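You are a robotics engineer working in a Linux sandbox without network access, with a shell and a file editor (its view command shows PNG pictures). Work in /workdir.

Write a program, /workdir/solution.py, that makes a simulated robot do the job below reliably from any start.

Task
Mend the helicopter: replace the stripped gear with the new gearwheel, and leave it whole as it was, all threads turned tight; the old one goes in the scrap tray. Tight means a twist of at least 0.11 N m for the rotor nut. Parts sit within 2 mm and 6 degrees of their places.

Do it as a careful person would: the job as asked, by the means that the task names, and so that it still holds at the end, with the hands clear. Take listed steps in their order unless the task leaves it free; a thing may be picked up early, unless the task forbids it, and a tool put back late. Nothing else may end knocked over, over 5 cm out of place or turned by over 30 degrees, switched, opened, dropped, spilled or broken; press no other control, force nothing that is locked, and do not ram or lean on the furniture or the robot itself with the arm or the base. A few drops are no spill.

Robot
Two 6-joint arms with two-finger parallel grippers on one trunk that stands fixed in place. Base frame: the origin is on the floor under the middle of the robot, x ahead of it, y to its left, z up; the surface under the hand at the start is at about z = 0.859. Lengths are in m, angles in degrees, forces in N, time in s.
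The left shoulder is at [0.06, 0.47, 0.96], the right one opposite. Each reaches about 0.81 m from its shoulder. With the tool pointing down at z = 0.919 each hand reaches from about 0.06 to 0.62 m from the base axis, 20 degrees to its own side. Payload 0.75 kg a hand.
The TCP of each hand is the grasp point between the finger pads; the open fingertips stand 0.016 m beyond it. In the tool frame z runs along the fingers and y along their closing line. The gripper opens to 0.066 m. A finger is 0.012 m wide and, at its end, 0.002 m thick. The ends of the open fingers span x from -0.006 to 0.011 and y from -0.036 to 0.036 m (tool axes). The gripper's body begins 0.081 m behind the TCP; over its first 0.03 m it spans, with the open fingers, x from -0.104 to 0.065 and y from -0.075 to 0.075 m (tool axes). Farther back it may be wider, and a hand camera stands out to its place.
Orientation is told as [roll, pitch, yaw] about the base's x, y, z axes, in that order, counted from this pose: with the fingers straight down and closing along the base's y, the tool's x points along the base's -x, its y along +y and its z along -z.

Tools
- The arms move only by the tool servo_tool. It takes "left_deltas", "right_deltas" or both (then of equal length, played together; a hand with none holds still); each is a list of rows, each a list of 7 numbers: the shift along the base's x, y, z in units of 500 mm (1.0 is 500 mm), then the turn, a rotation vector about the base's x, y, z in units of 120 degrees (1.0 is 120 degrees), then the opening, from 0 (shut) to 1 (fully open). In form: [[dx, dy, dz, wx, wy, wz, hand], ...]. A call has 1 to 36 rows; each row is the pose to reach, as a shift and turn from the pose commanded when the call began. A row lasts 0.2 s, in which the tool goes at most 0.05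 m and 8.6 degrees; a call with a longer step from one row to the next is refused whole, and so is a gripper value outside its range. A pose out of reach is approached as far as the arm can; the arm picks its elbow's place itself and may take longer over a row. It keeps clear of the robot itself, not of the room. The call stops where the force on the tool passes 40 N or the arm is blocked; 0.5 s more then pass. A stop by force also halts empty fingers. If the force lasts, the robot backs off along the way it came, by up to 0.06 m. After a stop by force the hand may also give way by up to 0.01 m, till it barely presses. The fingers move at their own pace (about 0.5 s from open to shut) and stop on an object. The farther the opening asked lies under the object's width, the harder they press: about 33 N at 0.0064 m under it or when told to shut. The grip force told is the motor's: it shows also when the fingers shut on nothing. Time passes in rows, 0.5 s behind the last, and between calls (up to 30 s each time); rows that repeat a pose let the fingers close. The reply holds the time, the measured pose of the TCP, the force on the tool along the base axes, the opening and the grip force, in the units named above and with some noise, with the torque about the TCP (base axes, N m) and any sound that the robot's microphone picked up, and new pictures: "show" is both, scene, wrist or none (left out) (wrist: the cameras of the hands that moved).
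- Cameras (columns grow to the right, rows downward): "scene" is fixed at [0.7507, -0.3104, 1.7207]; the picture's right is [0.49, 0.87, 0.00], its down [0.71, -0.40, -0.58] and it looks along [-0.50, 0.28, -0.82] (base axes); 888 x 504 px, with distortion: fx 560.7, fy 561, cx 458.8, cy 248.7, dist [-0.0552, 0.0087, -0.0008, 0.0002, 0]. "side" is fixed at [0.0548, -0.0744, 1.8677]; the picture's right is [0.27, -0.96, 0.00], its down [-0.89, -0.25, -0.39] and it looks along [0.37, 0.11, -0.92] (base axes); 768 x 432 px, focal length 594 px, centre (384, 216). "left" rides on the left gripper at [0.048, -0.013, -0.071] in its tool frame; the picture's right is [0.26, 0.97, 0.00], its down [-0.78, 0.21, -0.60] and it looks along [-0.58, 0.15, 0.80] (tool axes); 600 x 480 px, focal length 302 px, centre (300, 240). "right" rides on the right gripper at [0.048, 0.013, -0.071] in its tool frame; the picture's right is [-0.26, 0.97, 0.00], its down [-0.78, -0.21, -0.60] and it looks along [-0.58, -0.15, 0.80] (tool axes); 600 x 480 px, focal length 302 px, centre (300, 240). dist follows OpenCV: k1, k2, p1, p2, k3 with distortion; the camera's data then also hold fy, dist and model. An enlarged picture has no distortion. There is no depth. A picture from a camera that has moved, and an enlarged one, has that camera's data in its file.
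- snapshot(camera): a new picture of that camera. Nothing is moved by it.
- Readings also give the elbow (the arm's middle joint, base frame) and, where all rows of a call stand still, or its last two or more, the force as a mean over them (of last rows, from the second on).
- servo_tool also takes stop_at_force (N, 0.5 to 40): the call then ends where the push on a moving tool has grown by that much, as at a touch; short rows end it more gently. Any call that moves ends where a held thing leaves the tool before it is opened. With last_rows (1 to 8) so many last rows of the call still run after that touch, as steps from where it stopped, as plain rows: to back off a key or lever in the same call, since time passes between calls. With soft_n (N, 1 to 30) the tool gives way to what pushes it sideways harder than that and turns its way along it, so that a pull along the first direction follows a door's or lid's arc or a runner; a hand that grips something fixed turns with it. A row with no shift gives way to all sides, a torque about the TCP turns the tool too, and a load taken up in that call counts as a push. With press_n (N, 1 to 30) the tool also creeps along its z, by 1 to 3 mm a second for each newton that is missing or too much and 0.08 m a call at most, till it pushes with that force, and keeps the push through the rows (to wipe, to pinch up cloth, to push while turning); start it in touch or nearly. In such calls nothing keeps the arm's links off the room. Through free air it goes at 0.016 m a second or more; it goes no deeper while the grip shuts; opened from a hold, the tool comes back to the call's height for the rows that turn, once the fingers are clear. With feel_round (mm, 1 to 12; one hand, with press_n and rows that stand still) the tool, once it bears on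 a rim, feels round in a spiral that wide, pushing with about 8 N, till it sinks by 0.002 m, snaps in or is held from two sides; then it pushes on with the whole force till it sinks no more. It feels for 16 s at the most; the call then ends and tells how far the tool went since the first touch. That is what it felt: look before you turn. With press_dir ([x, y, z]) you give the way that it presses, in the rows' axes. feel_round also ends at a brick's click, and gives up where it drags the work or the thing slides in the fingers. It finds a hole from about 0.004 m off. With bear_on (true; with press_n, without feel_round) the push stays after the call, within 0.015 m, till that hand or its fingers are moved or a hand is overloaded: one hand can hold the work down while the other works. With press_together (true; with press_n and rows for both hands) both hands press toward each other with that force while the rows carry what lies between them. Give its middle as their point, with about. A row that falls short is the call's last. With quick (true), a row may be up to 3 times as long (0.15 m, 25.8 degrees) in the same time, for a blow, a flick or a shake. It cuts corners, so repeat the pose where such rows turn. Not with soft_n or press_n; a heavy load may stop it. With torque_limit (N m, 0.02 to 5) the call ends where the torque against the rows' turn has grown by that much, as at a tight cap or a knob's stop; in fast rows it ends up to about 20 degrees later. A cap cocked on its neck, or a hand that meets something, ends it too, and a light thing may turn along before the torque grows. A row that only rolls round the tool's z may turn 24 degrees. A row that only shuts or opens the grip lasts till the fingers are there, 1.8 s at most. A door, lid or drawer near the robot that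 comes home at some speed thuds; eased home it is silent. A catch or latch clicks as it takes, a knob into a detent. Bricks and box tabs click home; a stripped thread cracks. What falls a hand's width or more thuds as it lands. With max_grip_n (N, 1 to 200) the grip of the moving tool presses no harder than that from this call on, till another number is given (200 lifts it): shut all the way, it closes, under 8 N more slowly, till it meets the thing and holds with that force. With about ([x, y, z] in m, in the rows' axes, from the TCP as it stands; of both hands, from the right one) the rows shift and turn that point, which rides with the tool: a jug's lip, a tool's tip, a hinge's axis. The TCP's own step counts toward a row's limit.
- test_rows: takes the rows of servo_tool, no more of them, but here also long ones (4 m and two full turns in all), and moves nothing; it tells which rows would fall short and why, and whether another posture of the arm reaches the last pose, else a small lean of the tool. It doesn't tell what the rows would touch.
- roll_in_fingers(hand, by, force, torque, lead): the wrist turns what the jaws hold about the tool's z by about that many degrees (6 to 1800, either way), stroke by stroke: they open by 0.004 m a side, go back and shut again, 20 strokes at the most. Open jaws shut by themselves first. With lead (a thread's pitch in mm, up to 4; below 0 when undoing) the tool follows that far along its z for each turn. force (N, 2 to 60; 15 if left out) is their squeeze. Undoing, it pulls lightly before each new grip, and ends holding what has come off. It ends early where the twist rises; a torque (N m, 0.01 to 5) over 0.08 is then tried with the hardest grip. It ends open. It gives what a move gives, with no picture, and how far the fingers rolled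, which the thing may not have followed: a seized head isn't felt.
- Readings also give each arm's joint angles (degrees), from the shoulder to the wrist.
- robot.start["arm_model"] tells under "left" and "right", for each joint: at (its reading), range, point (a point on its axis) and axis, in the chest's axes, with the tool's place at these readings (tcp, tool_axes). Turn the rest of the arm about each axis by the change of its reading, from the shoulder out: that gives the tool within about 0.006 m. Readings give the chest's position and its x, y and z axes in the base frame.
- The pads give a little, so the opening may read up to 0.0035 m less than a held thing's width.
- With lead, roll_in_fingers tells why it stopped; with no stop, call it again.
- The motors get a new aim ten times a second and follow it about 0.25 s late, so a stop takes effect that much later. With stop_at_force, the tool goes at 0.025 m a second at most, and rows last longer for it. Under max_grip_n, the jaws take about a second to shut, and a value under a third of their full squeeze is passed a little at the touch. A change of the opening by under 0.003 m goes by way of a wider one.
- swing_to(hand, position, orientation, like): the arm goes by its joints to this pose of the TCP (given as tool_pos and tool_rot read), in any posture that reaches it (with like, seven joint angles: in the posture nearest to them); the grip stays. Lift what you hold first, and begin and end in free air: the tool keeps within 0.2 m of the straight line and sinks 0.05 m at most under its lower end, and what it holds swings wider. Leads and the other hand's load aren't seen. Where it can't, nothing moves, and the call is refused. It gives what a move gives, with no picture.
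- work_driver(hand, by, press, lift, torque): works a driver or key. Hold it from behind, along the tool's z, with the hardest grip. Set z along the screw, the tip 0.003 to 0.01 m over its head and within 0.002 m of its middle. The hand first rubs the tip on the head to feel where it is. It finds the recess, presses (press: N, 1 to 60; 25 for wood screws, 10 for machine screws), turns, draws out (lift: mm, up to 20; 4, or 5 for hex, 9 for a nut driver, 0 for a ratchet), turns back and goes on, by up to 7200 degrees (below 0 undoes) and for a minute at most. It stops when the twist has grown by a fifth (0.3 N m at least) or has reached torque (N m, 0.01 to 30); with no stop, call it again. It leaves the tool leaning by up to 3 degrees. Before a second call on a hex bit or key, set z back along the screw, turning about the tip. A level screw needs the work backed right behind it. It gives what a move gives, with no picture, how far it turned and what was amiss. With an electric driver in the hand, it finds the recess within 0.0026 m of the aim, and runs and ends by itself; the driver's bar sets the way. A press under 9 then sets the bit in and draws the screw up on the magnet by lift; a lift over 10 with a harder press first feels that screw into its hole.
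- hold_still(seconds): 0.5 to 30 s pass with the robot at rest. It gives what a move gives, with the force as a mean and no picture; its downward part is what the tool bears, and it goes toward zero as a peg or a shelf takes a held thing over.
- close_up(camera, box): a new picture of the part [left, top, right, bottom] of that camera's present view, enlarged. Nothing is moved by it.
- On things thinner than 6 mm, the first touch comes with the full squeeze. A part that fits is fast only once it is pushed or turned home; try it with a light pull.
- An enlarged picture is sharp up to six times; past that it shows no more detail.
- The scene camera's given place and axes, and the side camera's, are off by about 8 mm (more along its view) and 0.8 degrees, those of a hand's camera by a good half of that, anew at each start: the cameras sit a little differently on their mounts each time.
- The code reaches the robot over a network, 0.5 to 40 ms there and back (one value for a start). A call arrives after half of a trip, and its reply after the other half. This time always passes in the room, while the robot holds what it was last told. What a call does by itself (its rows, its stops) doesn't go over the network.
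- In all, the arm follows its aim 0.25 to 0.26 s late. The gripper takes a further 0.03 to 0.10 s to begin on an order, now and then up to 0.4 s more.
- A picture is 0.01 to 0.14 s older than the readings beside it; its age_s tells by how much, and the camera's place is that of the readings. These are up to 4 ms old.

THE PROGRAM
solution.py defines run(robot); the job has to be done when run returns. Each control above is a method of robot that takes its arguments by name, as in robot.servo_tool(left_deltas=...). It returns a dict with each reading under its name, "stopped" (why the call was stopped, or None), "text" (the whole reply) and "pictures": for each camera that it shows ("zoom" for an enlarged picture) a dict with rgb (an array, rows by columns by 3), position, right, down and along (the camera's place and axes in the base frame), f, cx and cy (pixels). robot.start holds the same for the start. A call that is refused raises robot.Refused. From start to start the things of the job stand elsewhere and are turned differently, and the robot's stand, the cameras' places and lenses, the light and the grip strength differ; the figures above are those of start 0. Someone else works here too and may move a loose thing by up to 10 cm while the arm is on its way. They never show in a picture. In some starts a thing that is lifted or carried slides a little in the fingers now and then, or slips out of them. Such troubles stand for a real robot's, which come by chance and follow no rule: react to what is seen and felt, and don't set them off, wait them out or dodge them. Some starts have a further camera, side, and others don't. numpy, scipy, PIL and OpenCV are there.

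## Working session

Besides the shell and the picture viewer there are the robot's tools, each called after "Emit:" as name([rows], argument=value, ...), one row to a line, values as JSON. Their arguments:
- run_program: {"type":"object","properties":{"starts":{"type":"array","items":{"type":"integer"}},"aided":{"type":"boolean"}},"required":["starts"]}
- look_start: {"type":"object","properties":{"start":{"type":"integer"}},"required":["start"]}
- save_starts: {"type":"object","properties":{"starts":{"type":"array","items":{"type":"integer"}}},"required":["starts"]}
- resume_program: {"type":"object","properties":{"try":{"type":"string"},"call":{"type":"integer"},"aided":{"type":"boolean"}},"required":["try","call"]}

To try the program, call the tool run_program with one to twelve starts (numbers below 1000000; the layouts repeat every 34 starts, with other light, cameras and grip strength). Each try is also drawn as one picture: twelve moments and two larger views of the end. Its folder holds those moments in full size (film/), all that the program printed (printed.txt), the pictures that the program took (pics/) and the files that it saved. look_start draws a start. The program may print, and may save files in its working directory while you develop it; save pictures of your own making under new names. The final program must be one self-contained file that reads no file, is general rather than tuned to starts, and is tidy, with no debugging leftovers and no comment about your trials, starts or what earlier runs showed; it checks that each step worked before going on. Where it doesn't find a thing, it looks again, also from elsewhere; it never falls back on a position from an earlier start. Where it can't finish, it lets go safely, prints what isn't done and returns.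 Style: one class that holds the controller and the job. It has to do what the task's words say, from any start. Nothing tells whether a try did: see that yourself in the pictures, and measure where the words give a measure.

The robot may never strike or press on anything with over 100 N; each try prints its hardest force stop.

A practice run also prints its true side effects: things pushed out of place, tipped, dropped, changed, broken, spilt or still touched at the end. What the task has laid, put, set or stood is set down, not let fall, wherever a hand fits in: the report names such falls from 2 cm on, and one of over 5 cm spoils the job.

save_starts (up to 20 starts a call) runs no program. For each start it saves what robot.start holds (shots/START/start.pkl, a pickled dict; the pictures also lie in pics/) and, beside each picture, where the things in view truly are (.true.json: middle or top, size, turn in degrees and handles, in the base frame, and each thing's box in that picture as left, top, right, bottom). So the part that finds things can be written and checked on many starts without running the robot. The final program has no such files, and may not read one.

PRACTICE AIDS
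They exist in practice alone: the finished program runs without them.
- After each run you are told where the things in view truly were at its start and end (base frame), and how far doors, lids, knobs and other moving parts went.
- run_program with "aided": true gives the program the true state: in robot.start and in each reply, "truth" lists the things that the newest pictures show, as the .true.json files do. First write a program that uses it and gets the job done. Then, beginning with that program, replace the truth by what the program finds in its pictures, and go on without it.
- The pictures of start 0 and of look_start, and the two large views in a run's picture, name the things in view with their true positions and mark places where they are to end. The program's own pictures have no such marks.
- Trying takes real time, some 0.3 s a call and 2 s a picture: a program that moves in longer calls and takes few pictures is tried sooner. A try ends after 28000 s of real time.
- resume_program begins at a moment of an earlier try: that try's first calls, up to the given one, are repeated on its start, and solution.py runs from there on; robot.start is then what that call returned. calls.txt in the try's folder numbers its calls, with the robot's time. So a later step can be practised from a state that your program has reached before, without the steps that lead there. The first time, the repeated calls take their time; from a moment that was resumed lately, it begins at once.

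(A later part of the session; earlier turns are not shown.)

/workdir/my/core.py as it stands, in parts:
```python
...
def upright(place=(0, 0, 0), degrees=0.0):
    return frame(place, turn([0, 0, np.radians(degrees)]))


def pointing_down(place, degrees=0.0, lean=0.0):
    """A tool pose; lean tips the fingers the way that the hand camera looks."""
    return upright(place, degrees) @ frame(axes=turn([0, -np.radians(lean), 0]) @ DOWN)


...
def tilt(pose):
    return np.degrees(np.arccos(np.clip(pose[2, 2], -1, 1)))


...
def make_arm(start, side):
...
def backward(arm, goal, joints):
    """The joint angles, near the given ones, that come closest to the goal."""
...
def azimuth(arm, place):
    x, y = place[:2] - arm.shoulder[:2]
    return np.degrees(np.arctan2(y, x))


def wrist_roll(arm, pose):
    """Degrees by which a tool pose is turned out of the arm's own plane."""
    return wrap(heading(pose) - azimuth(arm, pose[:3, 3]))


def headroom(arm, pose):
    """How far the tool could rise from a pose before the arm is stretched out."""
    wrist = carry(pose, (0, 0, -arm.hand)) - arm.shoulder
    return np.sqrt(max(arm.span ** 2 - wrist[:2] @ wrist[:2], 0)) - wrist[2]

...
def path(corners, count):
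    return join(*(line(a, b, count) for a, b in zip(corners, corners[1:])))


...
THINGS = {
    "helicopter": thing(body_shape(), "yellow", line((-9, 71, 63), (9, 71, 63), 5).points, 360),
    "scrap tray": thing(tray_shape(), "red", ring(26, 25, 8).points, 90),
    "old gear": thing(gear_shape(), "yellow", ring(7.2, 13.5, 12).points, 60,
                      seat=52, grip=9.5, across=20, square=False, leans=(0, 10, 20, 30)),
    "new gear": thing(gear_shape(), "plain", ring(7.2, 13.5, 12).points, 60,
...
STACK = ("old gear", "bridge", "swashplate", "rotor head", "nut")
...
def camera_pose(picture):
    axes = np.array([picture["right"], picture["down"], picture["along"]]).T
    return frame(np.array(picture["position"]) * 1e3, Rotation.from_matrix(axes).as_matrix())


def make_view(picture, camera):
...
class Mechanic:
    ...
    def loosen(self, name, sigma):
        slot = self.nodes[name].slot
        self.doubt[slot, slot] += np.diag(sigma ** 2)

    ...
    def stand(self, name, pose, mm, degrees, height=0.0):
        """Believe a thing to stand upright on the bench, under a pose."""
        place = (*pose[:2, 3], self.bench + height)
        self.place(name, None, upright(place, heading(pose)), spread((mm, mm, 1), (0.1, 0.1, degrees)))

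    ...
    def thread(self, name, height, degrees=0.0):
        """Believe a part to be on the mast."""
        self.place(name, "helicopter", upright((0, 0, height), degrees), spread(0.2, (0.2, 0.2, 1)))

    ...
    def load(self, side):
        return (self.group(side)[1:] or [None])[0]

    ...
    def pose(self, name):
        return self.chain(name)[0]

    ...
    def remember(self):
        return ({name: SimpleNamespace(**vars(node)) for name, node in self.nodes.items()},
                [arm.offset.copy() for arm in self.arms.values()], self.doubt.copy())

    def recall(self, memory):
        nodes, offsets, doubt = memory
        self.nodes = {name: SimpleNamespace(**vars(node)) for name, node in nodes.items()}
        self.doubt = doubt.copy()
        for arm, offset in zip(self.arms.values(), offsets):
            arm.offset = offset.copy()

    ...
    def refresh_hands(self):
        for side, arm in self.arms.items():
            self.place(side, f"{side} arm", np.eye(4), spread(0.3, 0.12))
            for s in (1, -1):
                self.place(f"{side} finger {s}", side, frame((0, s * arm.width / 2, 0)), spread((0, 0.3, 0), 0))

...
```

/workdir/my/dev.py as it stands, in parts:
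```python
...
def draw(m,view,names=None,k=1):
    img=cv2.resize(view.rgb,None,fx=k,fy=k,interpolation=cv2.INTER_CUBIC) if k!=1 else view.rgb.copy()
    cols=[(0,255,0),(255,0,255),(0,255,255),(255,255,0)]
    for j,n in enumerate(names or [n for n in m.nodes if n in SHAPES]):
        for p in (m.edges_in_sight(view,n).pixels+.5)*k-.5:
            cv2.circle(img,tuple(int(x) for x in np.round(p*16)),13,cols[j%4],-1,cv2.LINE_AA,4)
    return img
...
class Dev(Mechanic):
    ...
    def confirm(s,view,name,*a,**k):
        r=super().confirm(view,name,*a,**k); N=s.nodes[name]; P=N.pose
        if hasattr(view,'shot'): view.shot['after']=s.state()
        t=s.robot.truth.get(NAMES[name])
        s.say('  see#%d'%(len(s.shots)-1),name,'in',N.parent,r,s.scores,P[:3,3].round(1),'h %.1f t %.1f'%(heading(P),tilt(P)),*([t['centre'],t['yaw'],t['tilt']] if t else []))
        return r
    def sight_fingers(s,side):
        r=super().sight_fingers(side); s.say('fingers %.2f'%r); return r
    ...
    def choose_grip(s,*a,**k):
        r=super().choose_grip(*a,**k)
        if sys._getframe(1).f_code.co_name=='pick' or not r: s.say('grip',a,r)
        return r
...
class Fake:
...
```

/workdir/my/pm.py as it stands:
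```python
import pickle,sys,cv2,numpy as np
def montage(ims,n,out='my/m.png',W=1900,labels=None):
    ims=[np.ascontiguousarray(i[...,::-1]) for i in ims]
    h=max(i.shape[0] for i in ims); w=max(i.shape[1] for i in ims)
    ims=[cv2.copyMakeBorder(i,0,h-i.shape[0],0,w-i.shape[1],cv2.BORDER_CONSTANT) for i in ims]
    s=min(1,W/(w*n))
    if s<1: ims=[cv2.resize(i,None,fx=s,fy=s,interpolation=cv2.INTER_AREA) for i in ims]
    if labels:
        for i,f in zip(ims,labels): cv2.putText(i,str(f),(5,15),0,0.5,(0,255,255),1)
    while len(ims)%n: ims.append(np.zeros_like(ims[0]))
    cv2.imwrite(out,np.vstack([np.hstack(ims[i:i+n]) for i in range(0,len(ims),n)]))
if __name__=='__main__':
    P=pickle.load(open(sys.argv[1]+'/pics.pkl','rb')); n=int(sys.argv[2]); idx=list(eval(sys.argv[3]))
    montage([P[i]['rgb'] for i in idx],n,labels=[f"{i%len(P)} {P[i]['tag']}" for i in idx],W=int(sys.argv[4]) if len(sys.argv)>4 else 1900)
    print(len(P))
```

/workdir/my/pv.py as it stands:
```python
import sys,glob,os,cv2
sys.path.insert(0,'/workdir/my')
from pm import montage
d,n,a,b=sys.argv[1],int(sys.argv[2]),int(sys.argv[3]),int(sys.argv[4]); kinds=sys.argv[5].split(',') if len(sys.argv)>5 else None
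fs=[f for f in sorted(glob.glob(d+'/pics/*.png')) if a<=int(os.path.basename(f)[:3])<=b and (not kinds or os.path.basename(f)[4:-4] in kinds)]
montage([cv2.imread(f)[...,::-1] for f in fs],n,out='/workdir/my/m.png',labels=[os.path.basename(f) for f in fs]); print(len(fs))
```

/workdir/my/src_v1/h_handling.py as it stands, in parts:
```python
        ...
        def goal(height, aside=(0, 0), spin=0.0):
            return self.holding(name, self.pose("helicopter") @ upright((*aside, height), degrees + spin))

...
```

View /workdir/my/m1.png

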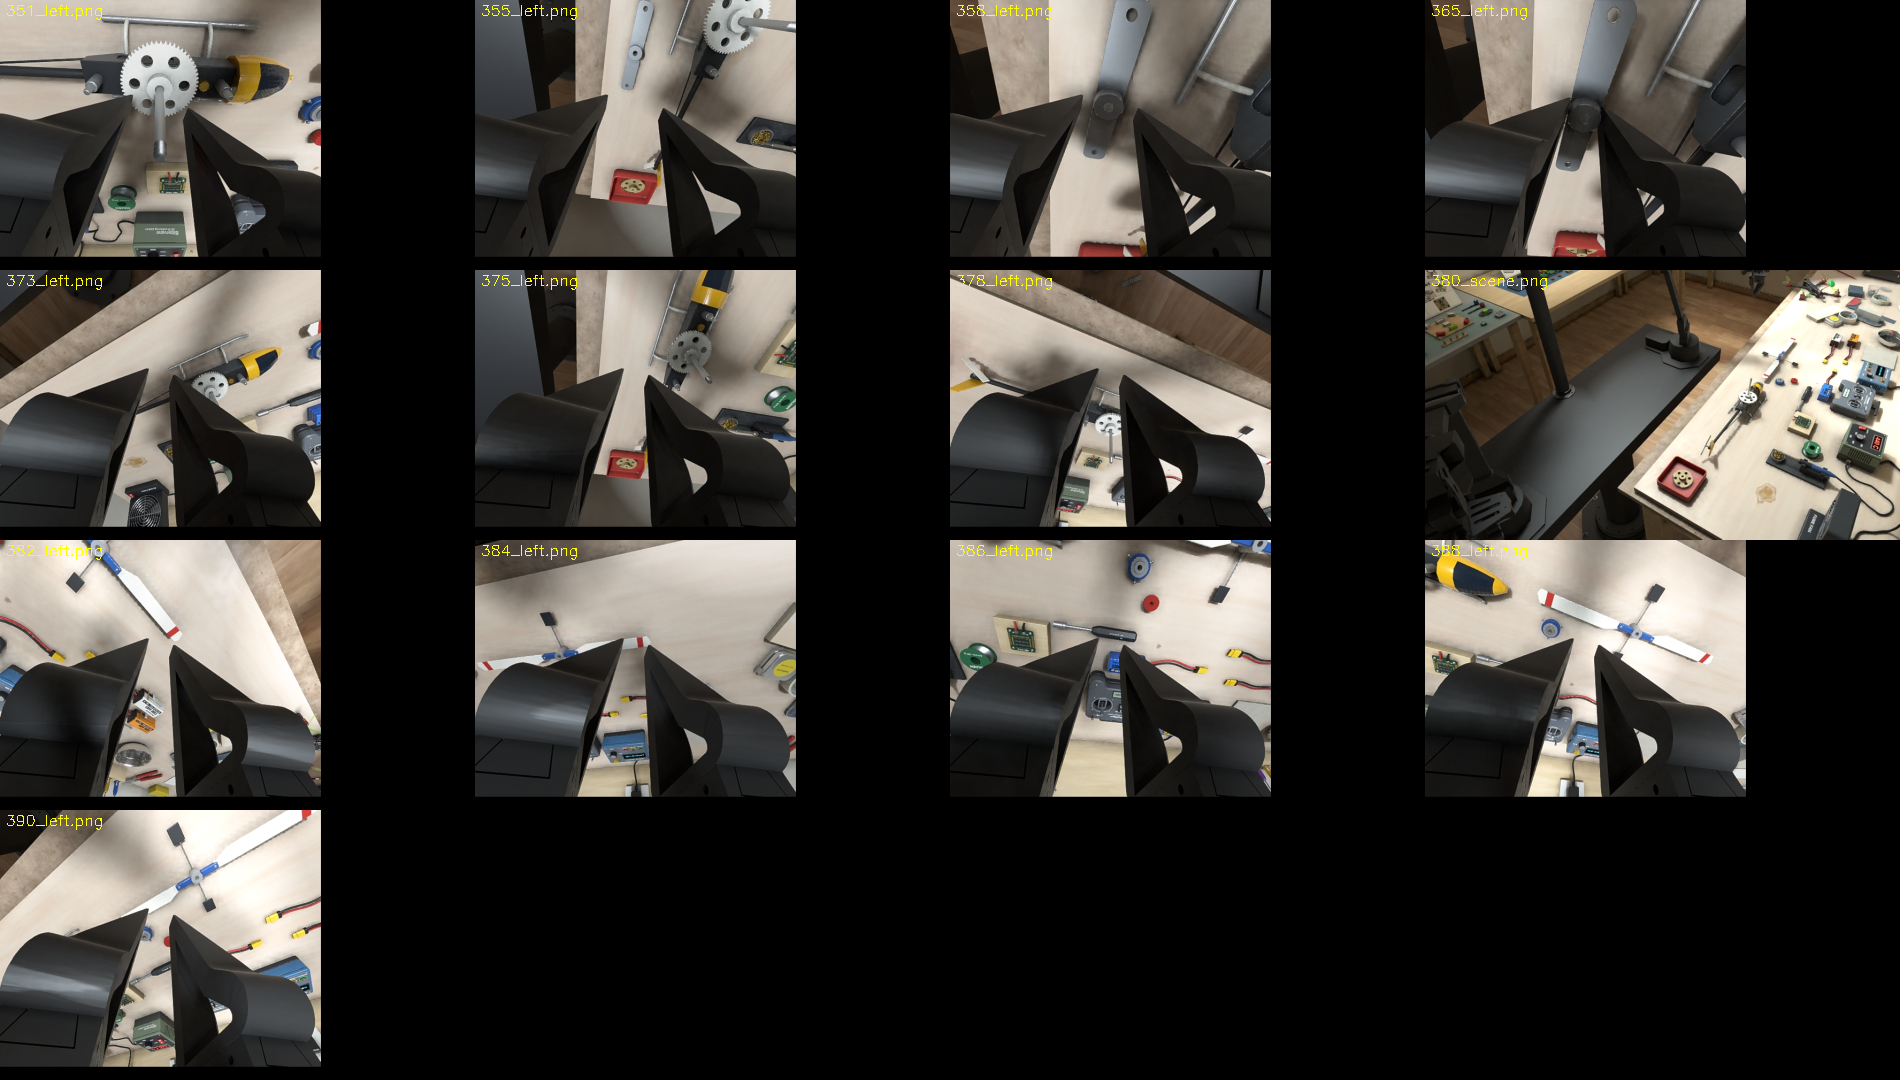

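```bash
cd /workdir; for f in runs/02[0-8]*/trace.txt; do if grep -q "STEP start_nut" $f; then echo "== $f"; sed -n '/STEP start_nut/,/STEP tighten/p' $f | grep -E "nut in left|push miss.*foot|roll|nut height|MISHAP|settle" | tail -n +4 | cut -c1-175 | grep -v "foot \[ *-\?[0-9]\{2,3\}\.\|^[0-9]*   settle" | head -12; fi; done | head -150
```

```text
== runs/020_start0/trace.txt
448   see#111 nut in left True [0.59] [-1.1  0.2 15.9] h 109.0 t 176.6 [0.529, 0.357, 0.907] 17.0 2
452   see#113 nut in left True [0.65] [-1.6  0.1 16.2] h 109.0 t 177.1 [0.438, 0.126, 1.041] 134.0 2
455   push miss [-0.   0.2  5.2] foot [  0.1   0.  138.7] h -1.5 tip [  1.7   -4.52 138.88] yaw 108.0 tilt 1.9 F [10.8, -9.9, 4.7] Tz -0.07 w 23.2 g 22.9 
459   roll -300 turns 5.17 [-167.0, -91.0, -91.0, -91.0] tip [  5.45  -0.52 136.48] yaw 168.5 tilt 2.2 F [-3.7, 3.4, 2.5] Tz 0.11 w 23.2 g 22.5 
462   nut height 136.9
463   push miss [-0.3  0.2 -5.8] foot [  0.2   0.9 139. ] h 1.6 tip [  4.46   0.15 138.25] yaw 168.1 tilt 3.3 F [-11.5, 10.5, -10.9] Tz 0.11 w 23.2 g 23.1 
465   nut height 137.0
== runs/020_start19/trace.txt
397   see#103 nut in left True [0.1, 0.55] [-2.9  0.  17.2] h 100.8 t 179.8 [0.491, 0.395, 0.907] -5.0 0
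401   see#105 nut in left True [0.63] [-3.1 -0.3 17.2] h 100.8 t 178.9 [0.394, 0.169, 1.043] 123.0 1
405   push miss [ 0.5 -0.1  2.6] foot [  0.5  -0.1 136.1] h 6.9 tip [  2.2   -6.09 137.56] yaw 107.3 tilt 1.6 F [2.9, -2.2, 11.7] Tz 0.1 w 23.2 g 24.7 
409   roll -300 turns 5.17 [-171.0, -92.0, -93.0, -92.0] tip [  5.54  -2.46 135.41] yaw 167.7 tilt 1.2 F [1.2, -1.3, 7.5] Tz 0.08 w 23.2 g 24.9 
412   nut height 137.9
413   push miss [ 0.4  1.  -5.2] foot [  0.1   0.9 139.6] h 2.0 tip [  5.63  -0.04 138.28] yaw 167.7 tilt 1.1 F [-8.3, 7.7, -8.2] Tz -0.05 w 23.2 g 24.6 
415   nut height 138.0
== runs/020_start31/trace.txt
417   see#103 nut in left True [0.59] [-1.7  0.2 19.4] h 11.0 t 178.7 [0.584, 0.451, 0.906] 111.0 1
421   see#105 nut in left True [0.55] [-1.8  0.3 19.1] h 11.0 t 178.6 [0.496, 0.217, 1.04] -110.0 2
424   push miss [1.2 0.6 6.6] foot [  1.5   0.5 140. ] h 109.6 tip [  4.11  -3.41 142.87] yaw 119.7 tilt 1.0 F [10.4, -6.0, 7.7] Tz 0.05 w 23.3 g 23.2 
428   roll -300 turns 5.17 [-71.0, -89.0, -90.0, -90.0] tip [  2.07  -6.43 138.15] yaw 179.4 tilt 1.6 F [0.3, -2.7, 6.3] Tz 0.13 w 23.3 g 22.9 
431   nut height 136.8
432   push miss [ 0.2 -0.2 -0.5] foot [ -0.1  -6.4 144.3] h 0.2 tip [  1.72  -6.34 145.8 ] yaw 179.3 tilt 1.7 F [-11.7, 6.6, -5.9] Tz -0.12 w 23.3 g 22.7 
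434   nut height 144.2
438   see#111 nut in left True [0.03, 0.58] [-5.8  0.1 18. ] h -179.8 t 178.3 [0.495, 0.224, 1.04] -130.0 1
443   push miss [0.3 0.5 3.8] foot [  0.6   0.3 137.3] h -59.1 tip [  5.14  -7.39 139.37] yaw 120.2 tilt 0.5 F [12.2, -7.3, 5.7] Tz -0.05 w 23.3 g 23.0 
447   roll -300 turns 5.17 [-66.0, -94.0, -95.0, -95.0] tip [  9.22  -2.68 137.33] yaw -178.8 tilt 0.7 F [-3.9, 2.9, 3.9] Tz 0.17 w 23.3 g 23.0 
450   nut height 136.4
451   push miss [-0.7  0.4 -7.1] foot [ -1.7   0.8 137.4] h 4.9 tip [  7.28   1.83 137.91] yaw -179.0 tilt 0.9 F [-13.3, 6.9, -9.9] Tz 0.13 w 23.3 g 22.6 
== runs/020_start5/trace.txt
400   see#103 nut in left True [0.55] [ 1.7  0.1 17.4] h 121.9 t 179.3 [0.528, 0.515, 0.906] 24.0 0
404   see#105 nut in left True [0.52] [ 1.2  0.3 17.8] h 121.9 t 180.0 [0.445, 0.269, 1.044] 145.0 1
410   push miss [ 0.5 -1.2  5.7] foot [  0.7  -1.3 139.2] h 0.1 tip [  2.02  -2.66 141.14] yaw 120.6 tilt 1.0 F [1.7, -0.7, 9.2] Tz -0.1 w 23.3 g 23.4 
414   roll -300 turns 5.17 [-155.0, -90.0, -90.0, -90.0] tip [  2.24   0.56 137.96] yaw -179.0 tilt 0.3 F [-2.6, 1.7, 4.9] Tz 0.1 w 23.3 g 22.9 
417   nut height 136.8
418   push miss [-1.8  0.6  0.5] foot [ -2.9   0.9 145.2] h 0.2 tip [ -0.84   0.95 146.63] yaw -179.1 tilt 0.4 F [-6.8, 4.4, -7.9] Tz 0.02 w 23.3 g 22.9 
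420   nut height 137.1
== runs/021_start102/trace.txt
378   see#103 nut in left True [0.49] [ 0.1  0.1 17.3] h 125.6 t 179.5 [0.536, 0.342, 0.907] 24.0 1
382   see#105 nut in left True [0.47, 0.46] [ 0.1  0.2 17.2] h 125.6 t 179.2 [0.441, 0.125, 1.042] 151.0 1
385   push miss [ 0.1 -0.5  4.2] foot [  0.2  -0.7 137.7] h -21.7 tip [  1.02  -3.53 139.02] yaw 108.2 tilt 1.1 F [5.5, -6.3, 2.0] Tz -0.09 w 24.7 g 25.2 
389   roll -300 turns 5.17 [-148.0, -86.0, -86.0, -86.0] tip [  3.62  -0.96 137.55] yaw 168.6 tilt 0.8 F [-1.1, 0.0, 6.8] Tz 0.11 w 24.7 g 25.2 
392   nut height 136.5
393   push miss [-0.4  0.2 -7.1] foot [  0.2   0.6 137.6] h 0.2 tip [  2.35  -0.01 138.48] yaw 168.5 tilt 0.6 F [-8.7, 8.9, -9.2] Tz -0.07 w 24.7 g 25.0 
395   nut height 136.5
== runs/021_start103/trace.txt
393   see#106 nut in left True [0.56] [-2.2  0.1 16.3] h 140.6 t 178.7 [0.352, 0.388, 0.905] 40.0 0
396   see#108 nut in left True [0.52] [-2.9 -0.1 16.7] h 140.6 t 178.7 [0.394, 0.124, 1.043] 123.0 2
399   push miss [0.3 0.  4.7] foot [  0.4  -0.1 138.2] h -36.1 tip [  2.03  -6.33 139.68] yaw 103.4 tilt 0.6 F [1.6, -3.4, 0.4] Tz -0.07 w 23.1 g 22.6 
403   roll -300 turns 5.17 [-175.0, -92.0, -92.0, -92.0] tip [  6.65  -3.51 136.94] yaw 163.9 tilt 0.8 F [-5.6, 5.8, 2.5] Tz 0.09 w 23.1 g 22.8 
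406   nut height 136.9
407   push miss [ 0.6 -0.3 -5.9] foot [ -0.6   0.  138.9] h 1.4 tip [  6.11  -1.62 139.01] yaw 163.9 tilt 2.1 F [-9.6, 9.8, -10.0] Tz 0.05 w 23.1 g 22.6 
409   nut height 137.1
== runs/021_start104/trace.txt
408   see#103 nut in left True [0.47] [ 0.1 -0.3 15.8] h 89.6 t 177.2 [0.491, 0.295, 0.905] 35.0 0
412   see#105 nut in left True [0.46, 0.47] [-0.6 -0.2 16.4] h 89.6 t 177.1 [0.388, 0.084, 1.044] 164.0 2
418   push miss [-0.1 -0.2  4.6] foot [ -0.   -0.4 138.1] h 9.5 tip [  0.56  -4.36 138.99] yaw 99.5 tilt 2.4 F [10.3, -11.9, 5.5] Tz -0.13 w 23.3 g 22.4 
422   roll -300 turns 5.17 [-131.0, -90.0, -90.0, -90.0] tip [  4.48  -1.53 136.28] yaw 160.2 tilt 2.5 F [7.7, -7.1, 11.6] Tz 0.1 w 23.2 g 23.0 
425   nut height 136.7
426   push miss [-0.3  0.2 -6.5] foot [  0.3   0.4 138.3] h 0.8 tip [  3.85  -0.89 137.78] yaw 159.9 tilt 3.1 F [-11.2, 14.1, -10.5] Tz -0.03 w 23.2 g 22.8 
428   nut height 136.7
== runs/021_start106/trace.txt
389   see#103 nut in left True [0.45, 0.45] [-0.5  0.2 17.8] h 120.1 t 179.3 [0.54, 0.487, 0.905] -6.0 1
393   see#105 nut in left True [0.45, 0.47] [-0.5  0.2 17.6] h 120.1 t 179.1 [0.446, 0.27, 1.042] 146.0 1
396   push miss [0.  0.3 2.7] foot [  0.    0.3 136.2] h 0.7 tip [  1.93  -2.64 138.01] yaw 122.0 tilt 1.0 F [-0.8, -0.5, 9.4] Tz 0.07 w 23.4 g 24.8 
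400   roll -300 turns 5.17 [-154.0, -88.0, -89.0, -89.0] tip [  3.12   0.43 136.56] yaw -177.6 tilt 1.2 F [0.0, -0.1, 7.0] Tz 0.14 w 23.4 g 24.2 
403   nut height 137.0
404   push miss [-1.7  0.8  0.1] foot [ -2.3   1.2 144.9] h 0.3 tip [  0.82   1.27 144.78] yaw -177.6 tilt 1.8 F [-8.8, 4.2, -8.9] Tz 0.05 w 23.4 g 24.0 
406   nut height 137.3
== runs/021_start107/trace.txt
379   see#103 nut in left True [0.6] [-0.2  0.3 19. ] h 161.4 t 178.4 [0.541, 0.495, 0.906] -38.0 1
383   see#105 nut in left True [0.63] [-0.8  0.5 19.6] h 161.4 t 179.1 [0.444, 0.267, 1.041] 102.0 1
387   push miss [0.6 0.4 2.3] foot [  0.7   0.4 135.8] h -39.5 tip [  3.22  -2.76 139.66] yaw 120.7 tilt 0.8 F [3.2, -3.3, 10.9] Tz 0.07 w 23.3 g 25.0 
391   roll -300 turns 5.17 [161.0, -90.0, -91.0, -90.0] tip [  4.86   0.53 138.41] yaw -179.0 tilt 0.8 F [-4.2, 2.2, 4.2] Tz 0.1 w 23.3 g 25.1 
394   nut height 136.9
395   push miss [-0.9  0.6 -1.5] foot [ -2.5   1.1 143.3] h 0.0 tip [  2.19   1.29 145.16] yaw -179.2 tilt 0.8 F [-8.4, 3.9, -7.6] Tz 0.05 w 23.3 g 25.4 
397   nut height 137.0
== runs/021_start108/trace.txt
406   see#109 nut in left True [0.52] [ 0.7  0.2 17.1] h 39.2 t 179.8 [0.491, 0.455, 0.906] 34.0 0
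410   see#111 nut in left True [0.49] [ 0.8  0.1 16.4] h 39.2 t 179.4 [0.4, 0.219, 1.042] -134.0 1
413   push miss [0.5 0.3 4.5] foot [  0.7   0.3 138. ] h 83.0 tip [  1.77  -1.38 138.37] yaw 113.0 tilt 1.5 F [2.3, -0.9, 12.0] Tz 0.05 w 23.2 g 23.5 
417   roll -300 turns 5.17 [-74.0, -99.0, -99.0, -99.0] tip [  2.32   1.21 136.79] yaw 173.3 tilt 1.2 F [-4.2, 2.9, 3.0] Tz 0.1 w 23.2 g 24.1 
420   nut height 136.8
421   push miss [-0.9  0.5 -1.7] foot [ -1.1   0.4 143. ] h -0.0 tip [  1.28   0.52 143.28] yaw 173.2 tilt 0.8 F [-0.6, -0.2, -8.4] Tz 0.02 w 23.2 g 23.3 
423   nut height 136.7
== runs/021_start111/trace.txt
396   see#103 nut in left True [0.65] [-0.1  0.1 17.1] h 97.8 t 179.9 [0.35, 0.35, 0.907] 48.0 0
400   see#105 nut in left True [0.54] [-0.3  0.  16.8] h 97.8 t 179.8 [0.388, 0.083, 1.041] 169.0 0
405   push miss [0.4 0.2 5. ] foot [  0.5  -0.  138.5] h 1.5 tip [  1.03  -3.14 139.34] yaw 101.1 tilt 1.0 F [8.7, -10.1, 5.2] Tz -0.03 w 23.2 g 23.6 
409   roll -300 turns 5.17 [-131.0, -89.0, -89.0, -89.0] tip [  3.83  -0.69 137.92] yaw 161.4 tilt 0.8 F [-1.5, 0.7, 5.0] Tz 0.15 w 23.2 g 23.9 
412   nut height 136.5
413   push miss [-0.2  0.5 -5.2] foot [  0.5   0.6 139.5] h 0.3 tip [  3.18  -0.38 141.02] yaw 161.4 tilt 0.5 F [-9.3, 11.0, -10.2] Tz 0.0 w 23.2 g 24.1 
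415   nut height 136.6
== runs/021_start112/trace.txt
411   see#105 nut in left True [0.58] [-0.2  0.2 17.1] h 133.0 t 179.6 [0.546, 0.347, 0.905] -20.0 0
415   see#107 nut in left True [0.56] [ 0.   0.1 16.6] h 133.0 t 179.4 [0.438, 0.124, 1.041] 106.0 0
419   push miss [-0.3 -0.1  4.5] foot [ -0.2  -0.2 138. ] h -24.7 tip [  0.66  -2.93 138.54] yaw 105.9 tilt 0.7 F [9.1, -8.5, 5.8] Tz 0.13 w 24.8 g 25.0 
423   roll -300 turns 5.17 [167.0, -92.0, -92.0, -92.0] tip [  2.85  -0.14 137.26] yaw 166.3 tilt 0.6 F [0.3, -1.2, 8.8] Tz 0.06 w 24.8 g 24.9 
426   nut height 136.7
427   push miss [ 0.1  0.4 -6.9] foot [  0.5   0.8 137.8] h 0.3 tip [  3.01   0.29 138.52] yaw 166.1 tilt 0.7 F [-11.3, 11.3, -10.5] Tz 0.03 w 24.8 g 25.3 
429   nut height 136.7
== runs/022_start0/trace.txt
525   see#120 nut in left True [0.55] [-1.   0.3 19.7] h 137.5 t 179.7 [0.538, 0.345, 0.906] 15.0 0
529   see#122 nut in left True [0.56] [-1.2  0.3 19.4] h 137.5 t 179.6 [0.449, 0.115, 1.04] 132.0 1
533   push miss [ 0.6 -0.   4.4] foot [  0.8  -0.2 137.8] h -32.9 tip [  2.03  -3.98 141.22] yaw 107.8 tilt 1.4 F [10.9, -11.1, 4.4] Tz -0.03 w 23.2 g 25.2 
538   roll -300 turns 5.17 [-168.0, -86.0, -65.0, -86.0] tip [  5.51   0.69 139.64] yaw 168.1 tilt 1.4 F [3.9, -3.1, 9.9] Tz 0.13 w 23.2 g 24.9 
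541   nut height 136.7
542   push miss [-0.4 -0.1 -5.9] foot [ -1.    1.1 138.8] h -0.1 tip [  3.82  -0.19 141.76] yaw 168.0 tilt 0.4 F [-12.8, 10.8, -9.4] Tz 0.05 w 23.2 g 24.3 
544   nut height 136.7
== runs/022_start101/trace.txt
431   see#106 nut in left True [0.59] [ 0.7  0.2 17.4] h 88.8 t 179.3 [0.334, 0.431, 0.905] 55.0 0
434   see#108 nut in left True [0.53] [ 0.2  0.3 17.8] h 88.8 t 179.3 [0.396, 0.17, 1.041] 165.0 1
438   push miss [ 0.5 -0.8  2.6] foot [  0.6  -0.9 136.1] h 19.9 tip [  1.83  -3.57 138.16] yaw 109.8 tilt 0.3 F [3.1, -4.4, 11.7] Tz 0.01 w 23.0 g 25.7 
442   roll -300 turns 5.17 [-123.0, -91.0, -90.0, -90.0] tip [  3.91  -0.27 136.57] yaw 170.3 tilt 0.2 F [1.6, 0.2, 7.0] Tz 0.09 w 23.0 g 25.0 
445   nut height 136.9
446   push miss [-0.7  0.7 -2.6] foot [ -1.1   1.1 142.1] h 0.1 tip [  2.72   0.33 142.06] yaw 170.2 tilt 0.2 F [-5.7, 6.0, -8.8] Tz -0.03 w 23.0 g 25.1 
448   nut height 137.0
== runs/022_start105/trace.txt
445   see#110 nut in left True [0.5] [-0.4  0.1 17.6] h 111.1 t 179.5 [0.543, 0.359, 0.906] 32.0 0
449   see#112 nut in left True [0.52] [-0.1  0.1 17.2] h 111.1 t 179.3 [0.444, 0.125, 1.041] 150.0 0
453   push miss [0.5 0.3 4.3] foot [  0.7   0.2 137.8] h -1.2 tip [  1.74  -2.64 138.92] yaw 108.5 tilt 1.3 F [10.5, -9.3, 4.9] Tz -0.11 w 24.8 g 24.3 
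458   roll -300 turns 5.17 [-149.0, -91.0, -91.0, -91.0] tip [  4.22  -0.08 137.16] yaw 169.1 tilt 1.0 F [-3.0, 3.3, 3.2] Tz 0.13 w 24.8 g 24.3 
461   nut height 136.9
462   push miss [-0.7  0.5 -5.4] foot [ -1.2   1.  139.3] h -0.2 tip [  2.64   0.37 139.72] yaw 169.0 tilt 0.7 F [-11.4, 9.9, -9.6] Tz 0.01 w 24.8 g 24.4 
464   nut height 137.0
== runs/022_start109/trace.txt
492   see#120 nut in left True [0.61] [-0.6  0.5 16.7] h 125.5 t 178.4 [0.539, 0.335, 0.907] 50.0 0
496   see#122 nut in left True [0.61] [-0.8  0.5 16.6] h 125.5 t 178.8 [0.439, 0.125, 1.04] 177.0 1
500   push miss [-0.2 -0.5  5.1] foot [ -0.2  -0.8 138.6] h -21.9 tip [  1.12  -4.35 139.3 ] yaw 107.9 tilt 1.4 F [7.7, -8.3, 4.2] Tz 0.07 w 23.2 g 21.9 
505   roll -300 turns 5.17 [-123.0, -87.0, -87.0, -87.0] tip [  4.24  -2.12 136.88] yaw 168.9 tilt 1.1 F [5.7, -6.2, 11.9] Tz 0.09 w 23.2 g 21.1 
508   nut height 136.6
509   push miss [-0.5  0.2 -6.5] foot [ -1.    0.6 138.2] h 0.8 tip [  3.54  -0.56 138.35] yaw 168.8 tilt 0.6 F [-6.7, 6.2, -7.4] Tz 0.03 w 23.2 g 21.3 
511   nut height 136.7
== runs/022_start110/trace.txt
452   see#112 nut in left True [0.53] [ 0.1  0.1 17. ] h 99.7 t 179.1 [0.484, 0.298, 0.908] 48.0 0
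456   see#114 nut in left True [0.44, 0.44] [ 0.2  0.  16.7] h 99.7 t 179.2 [0.392, 0.08, 1.042] 168.0 1
460   push miss [-0.1 -0.1  4.9] foot [ -0.   -0.2 138.4] h -0.7 tip [  0.3   -2.89 139.06] yaw 99.8 tilt 1.5 F [4.1, -5.9, 0.1] Tz 0.1 w 23.1 g 24.7 
465   roll -300 turns 5.17 [-131.0, -89.0, -89.0, -89.0] tip [  3.93  -1.66 137.55] yaw 160.1 tilt 0.9 F [4.2, -5.1, 12.0] Tz 0.13 w 23.2 g 24.1 
468   nut height 136.8
469   push miss [-1.2 -0.3 -5.8] foot [ -2.4   0.2 139. ] h 0.0 tip [  1.51  -1.31 139.72] yaw 160.0 tilt 0.6 F [-11.6, 11.4, -11.1] Tz 0.07 w 23.2 g 23.6 
471   nut height 136.8
== runs/022_start111/trace.txt
469   see#112 nut in left True [0.63] [-0.3  0.2 17.8] h 106.1 t 179.3 [0.491, 0.275, 0.908] 49.0 0
473   see#114 nut in left True [0.63] [-0.1  0.1 17.3] h 106.1 t 179.5 [0.393, 0.084, 1.041] -170.0 1
479   push miss [-0.3 -0.7  4.9] foot [ -0.2  -0.9 138.4] h -8.8 tip [  0.23  -3.81 139.71] yaw 101.3 tilt 1.5 F [8.8, -10.1, 5.8] Tz 0.07 w 25.2 g 22.5 
484   roll -300 turns 5.17 [-109.0, -87.0, -87.0, -87.0] tip [  3.09  -3.06 138.08] yaw 161.7 tilt 1.3 F [5.8, -6.6, 11.5] Tz 0.13 w 25.2 g 23.3 
487   nut height 136.6
488   push miss [-0.4  1.1 -5.9] foot [ -1.3   1.3 138.8] h 0.1 tip [  2.65  -0.3  140.2 ] yaw 161.6 tilt 0.6 F [-9.2, 10.9, -9.8] Tz -0.05 w 25.2 g 22.2 
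490   nut height 136.7
== runs/028_start205/trace.txt
```

```bash
cd /workdir; python3 my/pv.py runs/027_start205 4 170 235 left,scene; cat > my/reach.py <<'E'
import sys,pickle; sys.path.insert(0,'/workdir/my')
from core import *
import glob
st=pickle.load(open(sorted(glob.glob('/workdir/shots/*/start.pkl'))[0],'rb'))
a=make_arm(st,'left'); print(a.span,a.hand,a.shoulder, st['arm_model']['left']['range'])
for lean in (-40,-20,0,10,20,30,40):
    for z in (20,):
        r=[r for r in range(100,800,2) if headroom(a,pointing_down((a.shoulder[0]+r,a.shoulder[1],868+z),0,lean))>=20]
        print(lean,z,r[-1], [np.degrees(backward(a,pointing_down((a.shoulder[0]+q,a.shoulder[1],868+z),0,lean),np.radians([0,-15,90,0,105,0]))).round() for q in (250,350,450)])
E
python3 my/reach.py
```

```text
11
599.1923166991764 199.83515706842473 [ 60.194 469.988 959.9  ] [[-175.0, 175.0], [-104.0, 70.0], [0.0, 0.0], [2.0, 178.0], [-175.0, 175.0], [-105.0, 126.0], [-175.0, 175.0]]
-40 20 462 [array([ -0.,  17., 112.,  -0.,  91.,  -0.]), array([ -0.,  33.,  85.,  -0., 102.,  -0.]), array([ -0.,  56.,  42.,  -0., 123.,  -0.])]
-20 20 514 [array([ -0.,   4., 123.,  -0.,  73.,  -0.]), array([ -0.,  20., 100.,  -0.,  81.,  -0.]), array([-0., 38., 69., -0., 94., -0.])]
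0 20 580 [array([ -0., -10., 136.,  -0.,  54.,  -0.]), array([ -0.,   7., 115.,  -0.,  57.,  -0.]), array([-0., 24., 90., -0., 66., -0.])]
10 20 616 [array([ -0., -16., 143.,  -0.,  43.,  -0.]), array([ -0.,   2., 123.,  -0.,  45.,  -0.]), array([ -0.,  18., 100.,  -0.,  52.,  -0.])]
20 20 650 [array([ -0., -21., 150.,   0.,  32.,  -0.]), array([ -0.,  -2., 131.,  -0.,  32.,  -0.]), array([ -0.,  14., 109.,  -0.,  37.,  -0.])]
30 20 686 [array([ -0., -26., 156.,   0.,  20.,  -0.]), array([ -0.,  -6., 138.,   0.,  17.,  -0.]), array([ -0.,  10., 117.,   0.,  22.,  -0.])]
40 20 718 [array([ -0., -29., 163.,   0.,   6.,  -0.]), array([ -0.,  -7., 145.,   0.,   2.,  -0.]), array([ -0.,   9., 125.,   0.,   7.,  -0.])]
```

View /workdir/my/m.png

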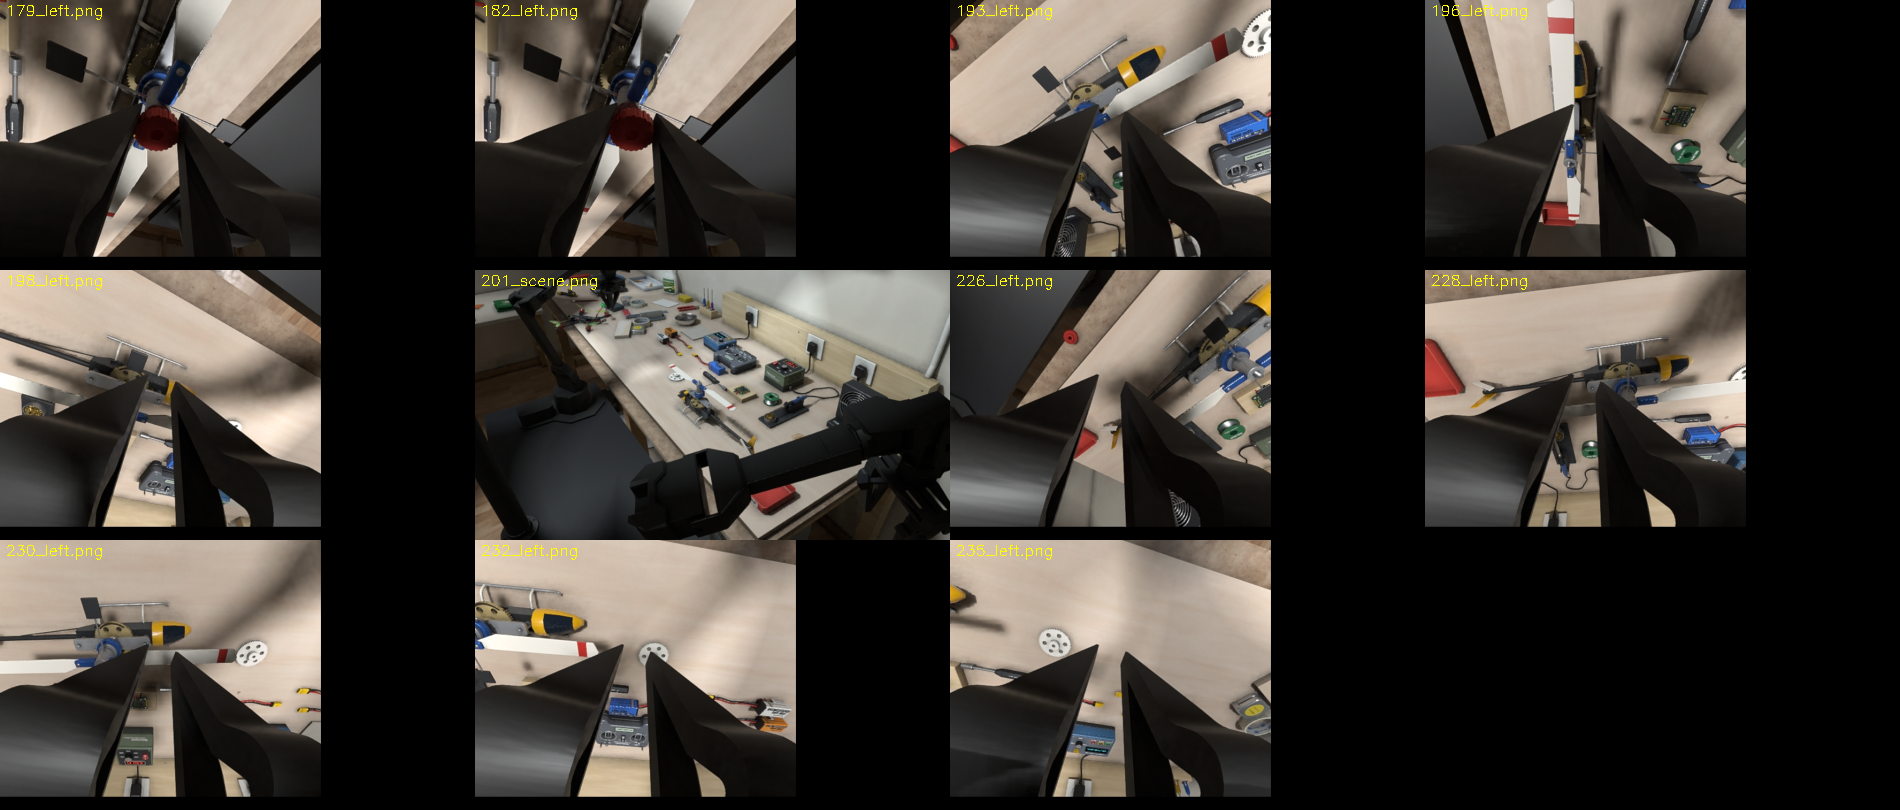

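```bash
cd /workdir; cat runs/027_start212/pics/395_left.json | head -c 600; echo; cat > my/rp.py <<'E'
import sys,pickle,json,glob; sys.path.insert(0,'/workdir/my')
from dev import *
from pm import montage
class Rp(Mechanic):
    def trials(s,view,name,reach):
        s.scores=[]
        for x in super().trials(view,name,reach): s.scores.append((round(float(x),2),*s.pose(name)[:3,3].round().tolist(),round(tilt(s.pose(name))))); yield x
def open_run(d,like):
    D=pickle.load(open(like+'/dev.pkl','rb')); m=Rp(Fake(D['start'])); m.dir=d; m.bare=D['bare']; return m
def pic(m,f,width=None):
    j=json.load(open(f'{m.dir}/pics/{f}.json')); j['rgb']=np.ascontiguousarray(cv2.imread(f'{m.dir}/pics/{f}.png')[...,::-1]); side=f[4:]
    a=m.arms[side]; goal=camera_pose(j)@inv(a.mount)
    a.joints=backward(a,goal,np.radians([azimuth(a,goal[:3,3]),10,90,0,90,-wrist_roll(a,goal)*0]))
    if width: a.width=width
    m.refresh_hands(); m.loosen(side+' arm',np.full(6,np.radians(.1)))
    return make_view(j,side+' camera')
E
cat > my/t1.py <<'E'
from rp import *
m=open_run('/workdir/runs/027_start212','/workdir/runs/028_start212')
v=pic(m,'006_left',66); m.photograph=lambda c:v; print(m.sight_fingers('left'))
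m.stand('helicopter',upright((398,70,0)),10,3)
for p in STACK: m.thread(p,THINGS[p].seat)
for f in '006 008 010 012 014'.split():
    g=glob.glob(m.dir+'/pics/0[01]*_left.png')
for f in sorted(g)[1:6]:
    v=pic(m,f[-12:-4],66); print(f[-12:],m.confirm(v,'helicopter',140),m.scores[-1])
off=m.pose('helicopter')[:3,3]-(398,70,868); print(off); m.bench=m.pose('helicopter')[2,3]
m.stand('rotor head',upright((425+off[0],522+off[1],0),179),5,2); m.stand('nut',upright((491+off[0],304+off[1],0)),5,2); m.stand('bridge',upright((515,410,0)),5,3)
v=pic(m,'390_left',36)
for n in ('rotor head','nut','bridge'): print(n,m.confirm(v,n,100),m.pose(n)[:3,3])
ims=[draw(m,v)]
mem=m.remember()
for k in range(4):
  m.recall(mem)
  for f,r in (('395_left',140),('397_left',0)):
    v=pic(m,f,36); print(f,m.confirm(v,'bridge',r),m.scores,m.pose('bridge')[:3,3]); ims.append(draw(m,v))
  print(m.choose_grip('left','bridge'))
montage(ims[:3],3,out='/workdir/my/m.png')
E
cd my; python3 t1.py
```

```text
{"position": [0.4047, 0.4106, 1.154], "right": [-0.0584, 0.9977, 0.0328], "down": [0.8053, 0.0277, 0.5922], "along": [0.59, 0.061, -0.8051], "f": 301.7, "cx": 300.0, "cy": 240.0, "age_s": 0.04}Traceback (most recent call last):
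  File "/workdir/my/t1.py", line 3, in <module>
    v=pic(m,'006_left',66); m.photograph=lambda c:v; print(m.sight_fingers('left'))
  File "/workdir/my/rp.py", line 11, in pic
    j=json.load(open(f'{m.dir}/pics/{f}.json')); j['rgb']=np.ascontiguousarray(cv2.imread(f'{m.dir}/pics/{f}.png')[...,::-1]); side=f[4:]
                ~~~~^^^^^^^^^^^^^^^^^^^^^^^^^^
FileNotFoundError: [Errno 2] No such file or directory: '/workdir/runs/027_start212/pics/006_left.json'
```

```bash
cd /workdir/my; sed -i "s/v=pic(m,'006_left',66)/v=pic(m,sorted(glob.glob(m.dir+'\/pics\/0[01]*_left.png'))[1][-12:-4],66)/" t1.py; python3 t1.py
```

```text
0.78354394
007_left.png True (0.55, 398.0, 66.0, 868.0, 0)
009_left.png True (0.54, 398.0, 66.0, 868.0, 0)
012_left.png True (0.51, 398.0, 68.0, 868.0, 0)
016_left.png True (0.48, 398.0, 67.0, 868.0, 0)
018_left.png True (0.53, 398.0, 67.0, 868.0, 0)
[ 0.42 -3.33  0.06]
rotor head True [427.5  518.08 868.  ]
nut True [494.35 300.31 867.89]
bridge True [501.97 410.02 868.17]
395_left True [(-0.0, 502.0, 410.0, 868.0, 0), (0.0, 502.0, 410.0, 868.0, 0), (0.46, 433.0, 408.0, 874.0, 0), (0.46, 434.0, 431.0, 871.0, 0), (0.48, 559.0, 396.0, 884.0, 8), (0.29, 429.0, 408.0, 900.0, 4), (0.33, 430.0, 428.0, 901.0, 10)] [433.44 408.25 873.79]
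397_left True [(0.14, 433.0, 409.0, 874.0, 0), (0.47, 435.0, 414.0, 876.0, 0)] [435.33 413.72 875.53]
None
395_left True [(-0.0, 502.0, 410.0, 868.0, 0), (0.0, 502.0, 410.0, 868.0, 0), (0.46, 433.0, 405.0, 876.0, 0), (0.47, 434.0, 430.0, 873.0, 0), (0.17, 457.0, 406.0, 866.0, 7), (0.34, 430.0, 426.0, 901.0, 10), (0.3, 430.0, 427.0, 898.0, 6)] [432.95 404.72 876.37]
397_left True [(0.24, 433.0, 406.0, 877.0, 0), (0.5, 435.0, 406.0, 876.0, 0)] [435.06 406.38 876.28]
None
395_left True [(-0.0, 502.0, 410.0, 868.0, 0), (0.21, 465.0, 412.0, 868.0, 0), (0.47, 433.0, 408.0, 874.0, 0)] [433.4  408.49 874.  ]
397_left True [(0.14, 433.0, 409.0, 874.0, 0), (0.48, 436.0, 410.0, 873.0, 0)] [436.42 409.6  872.96]
None
395_left True [(-0.0, 502.0, 410.0, 868.0, 0), (0.0, 502.0, 410.0, 868.0, 0), (0.48, 433.0, 403.0, 873.0, 0)] [433.47 403.42 872.57]
397_left True [(0.11, 433.0, 404.0, 872.0, 0), (0.51, 436.0, 405.0, 873.0, 0)] [436.25 404.51 872.85]
None
```

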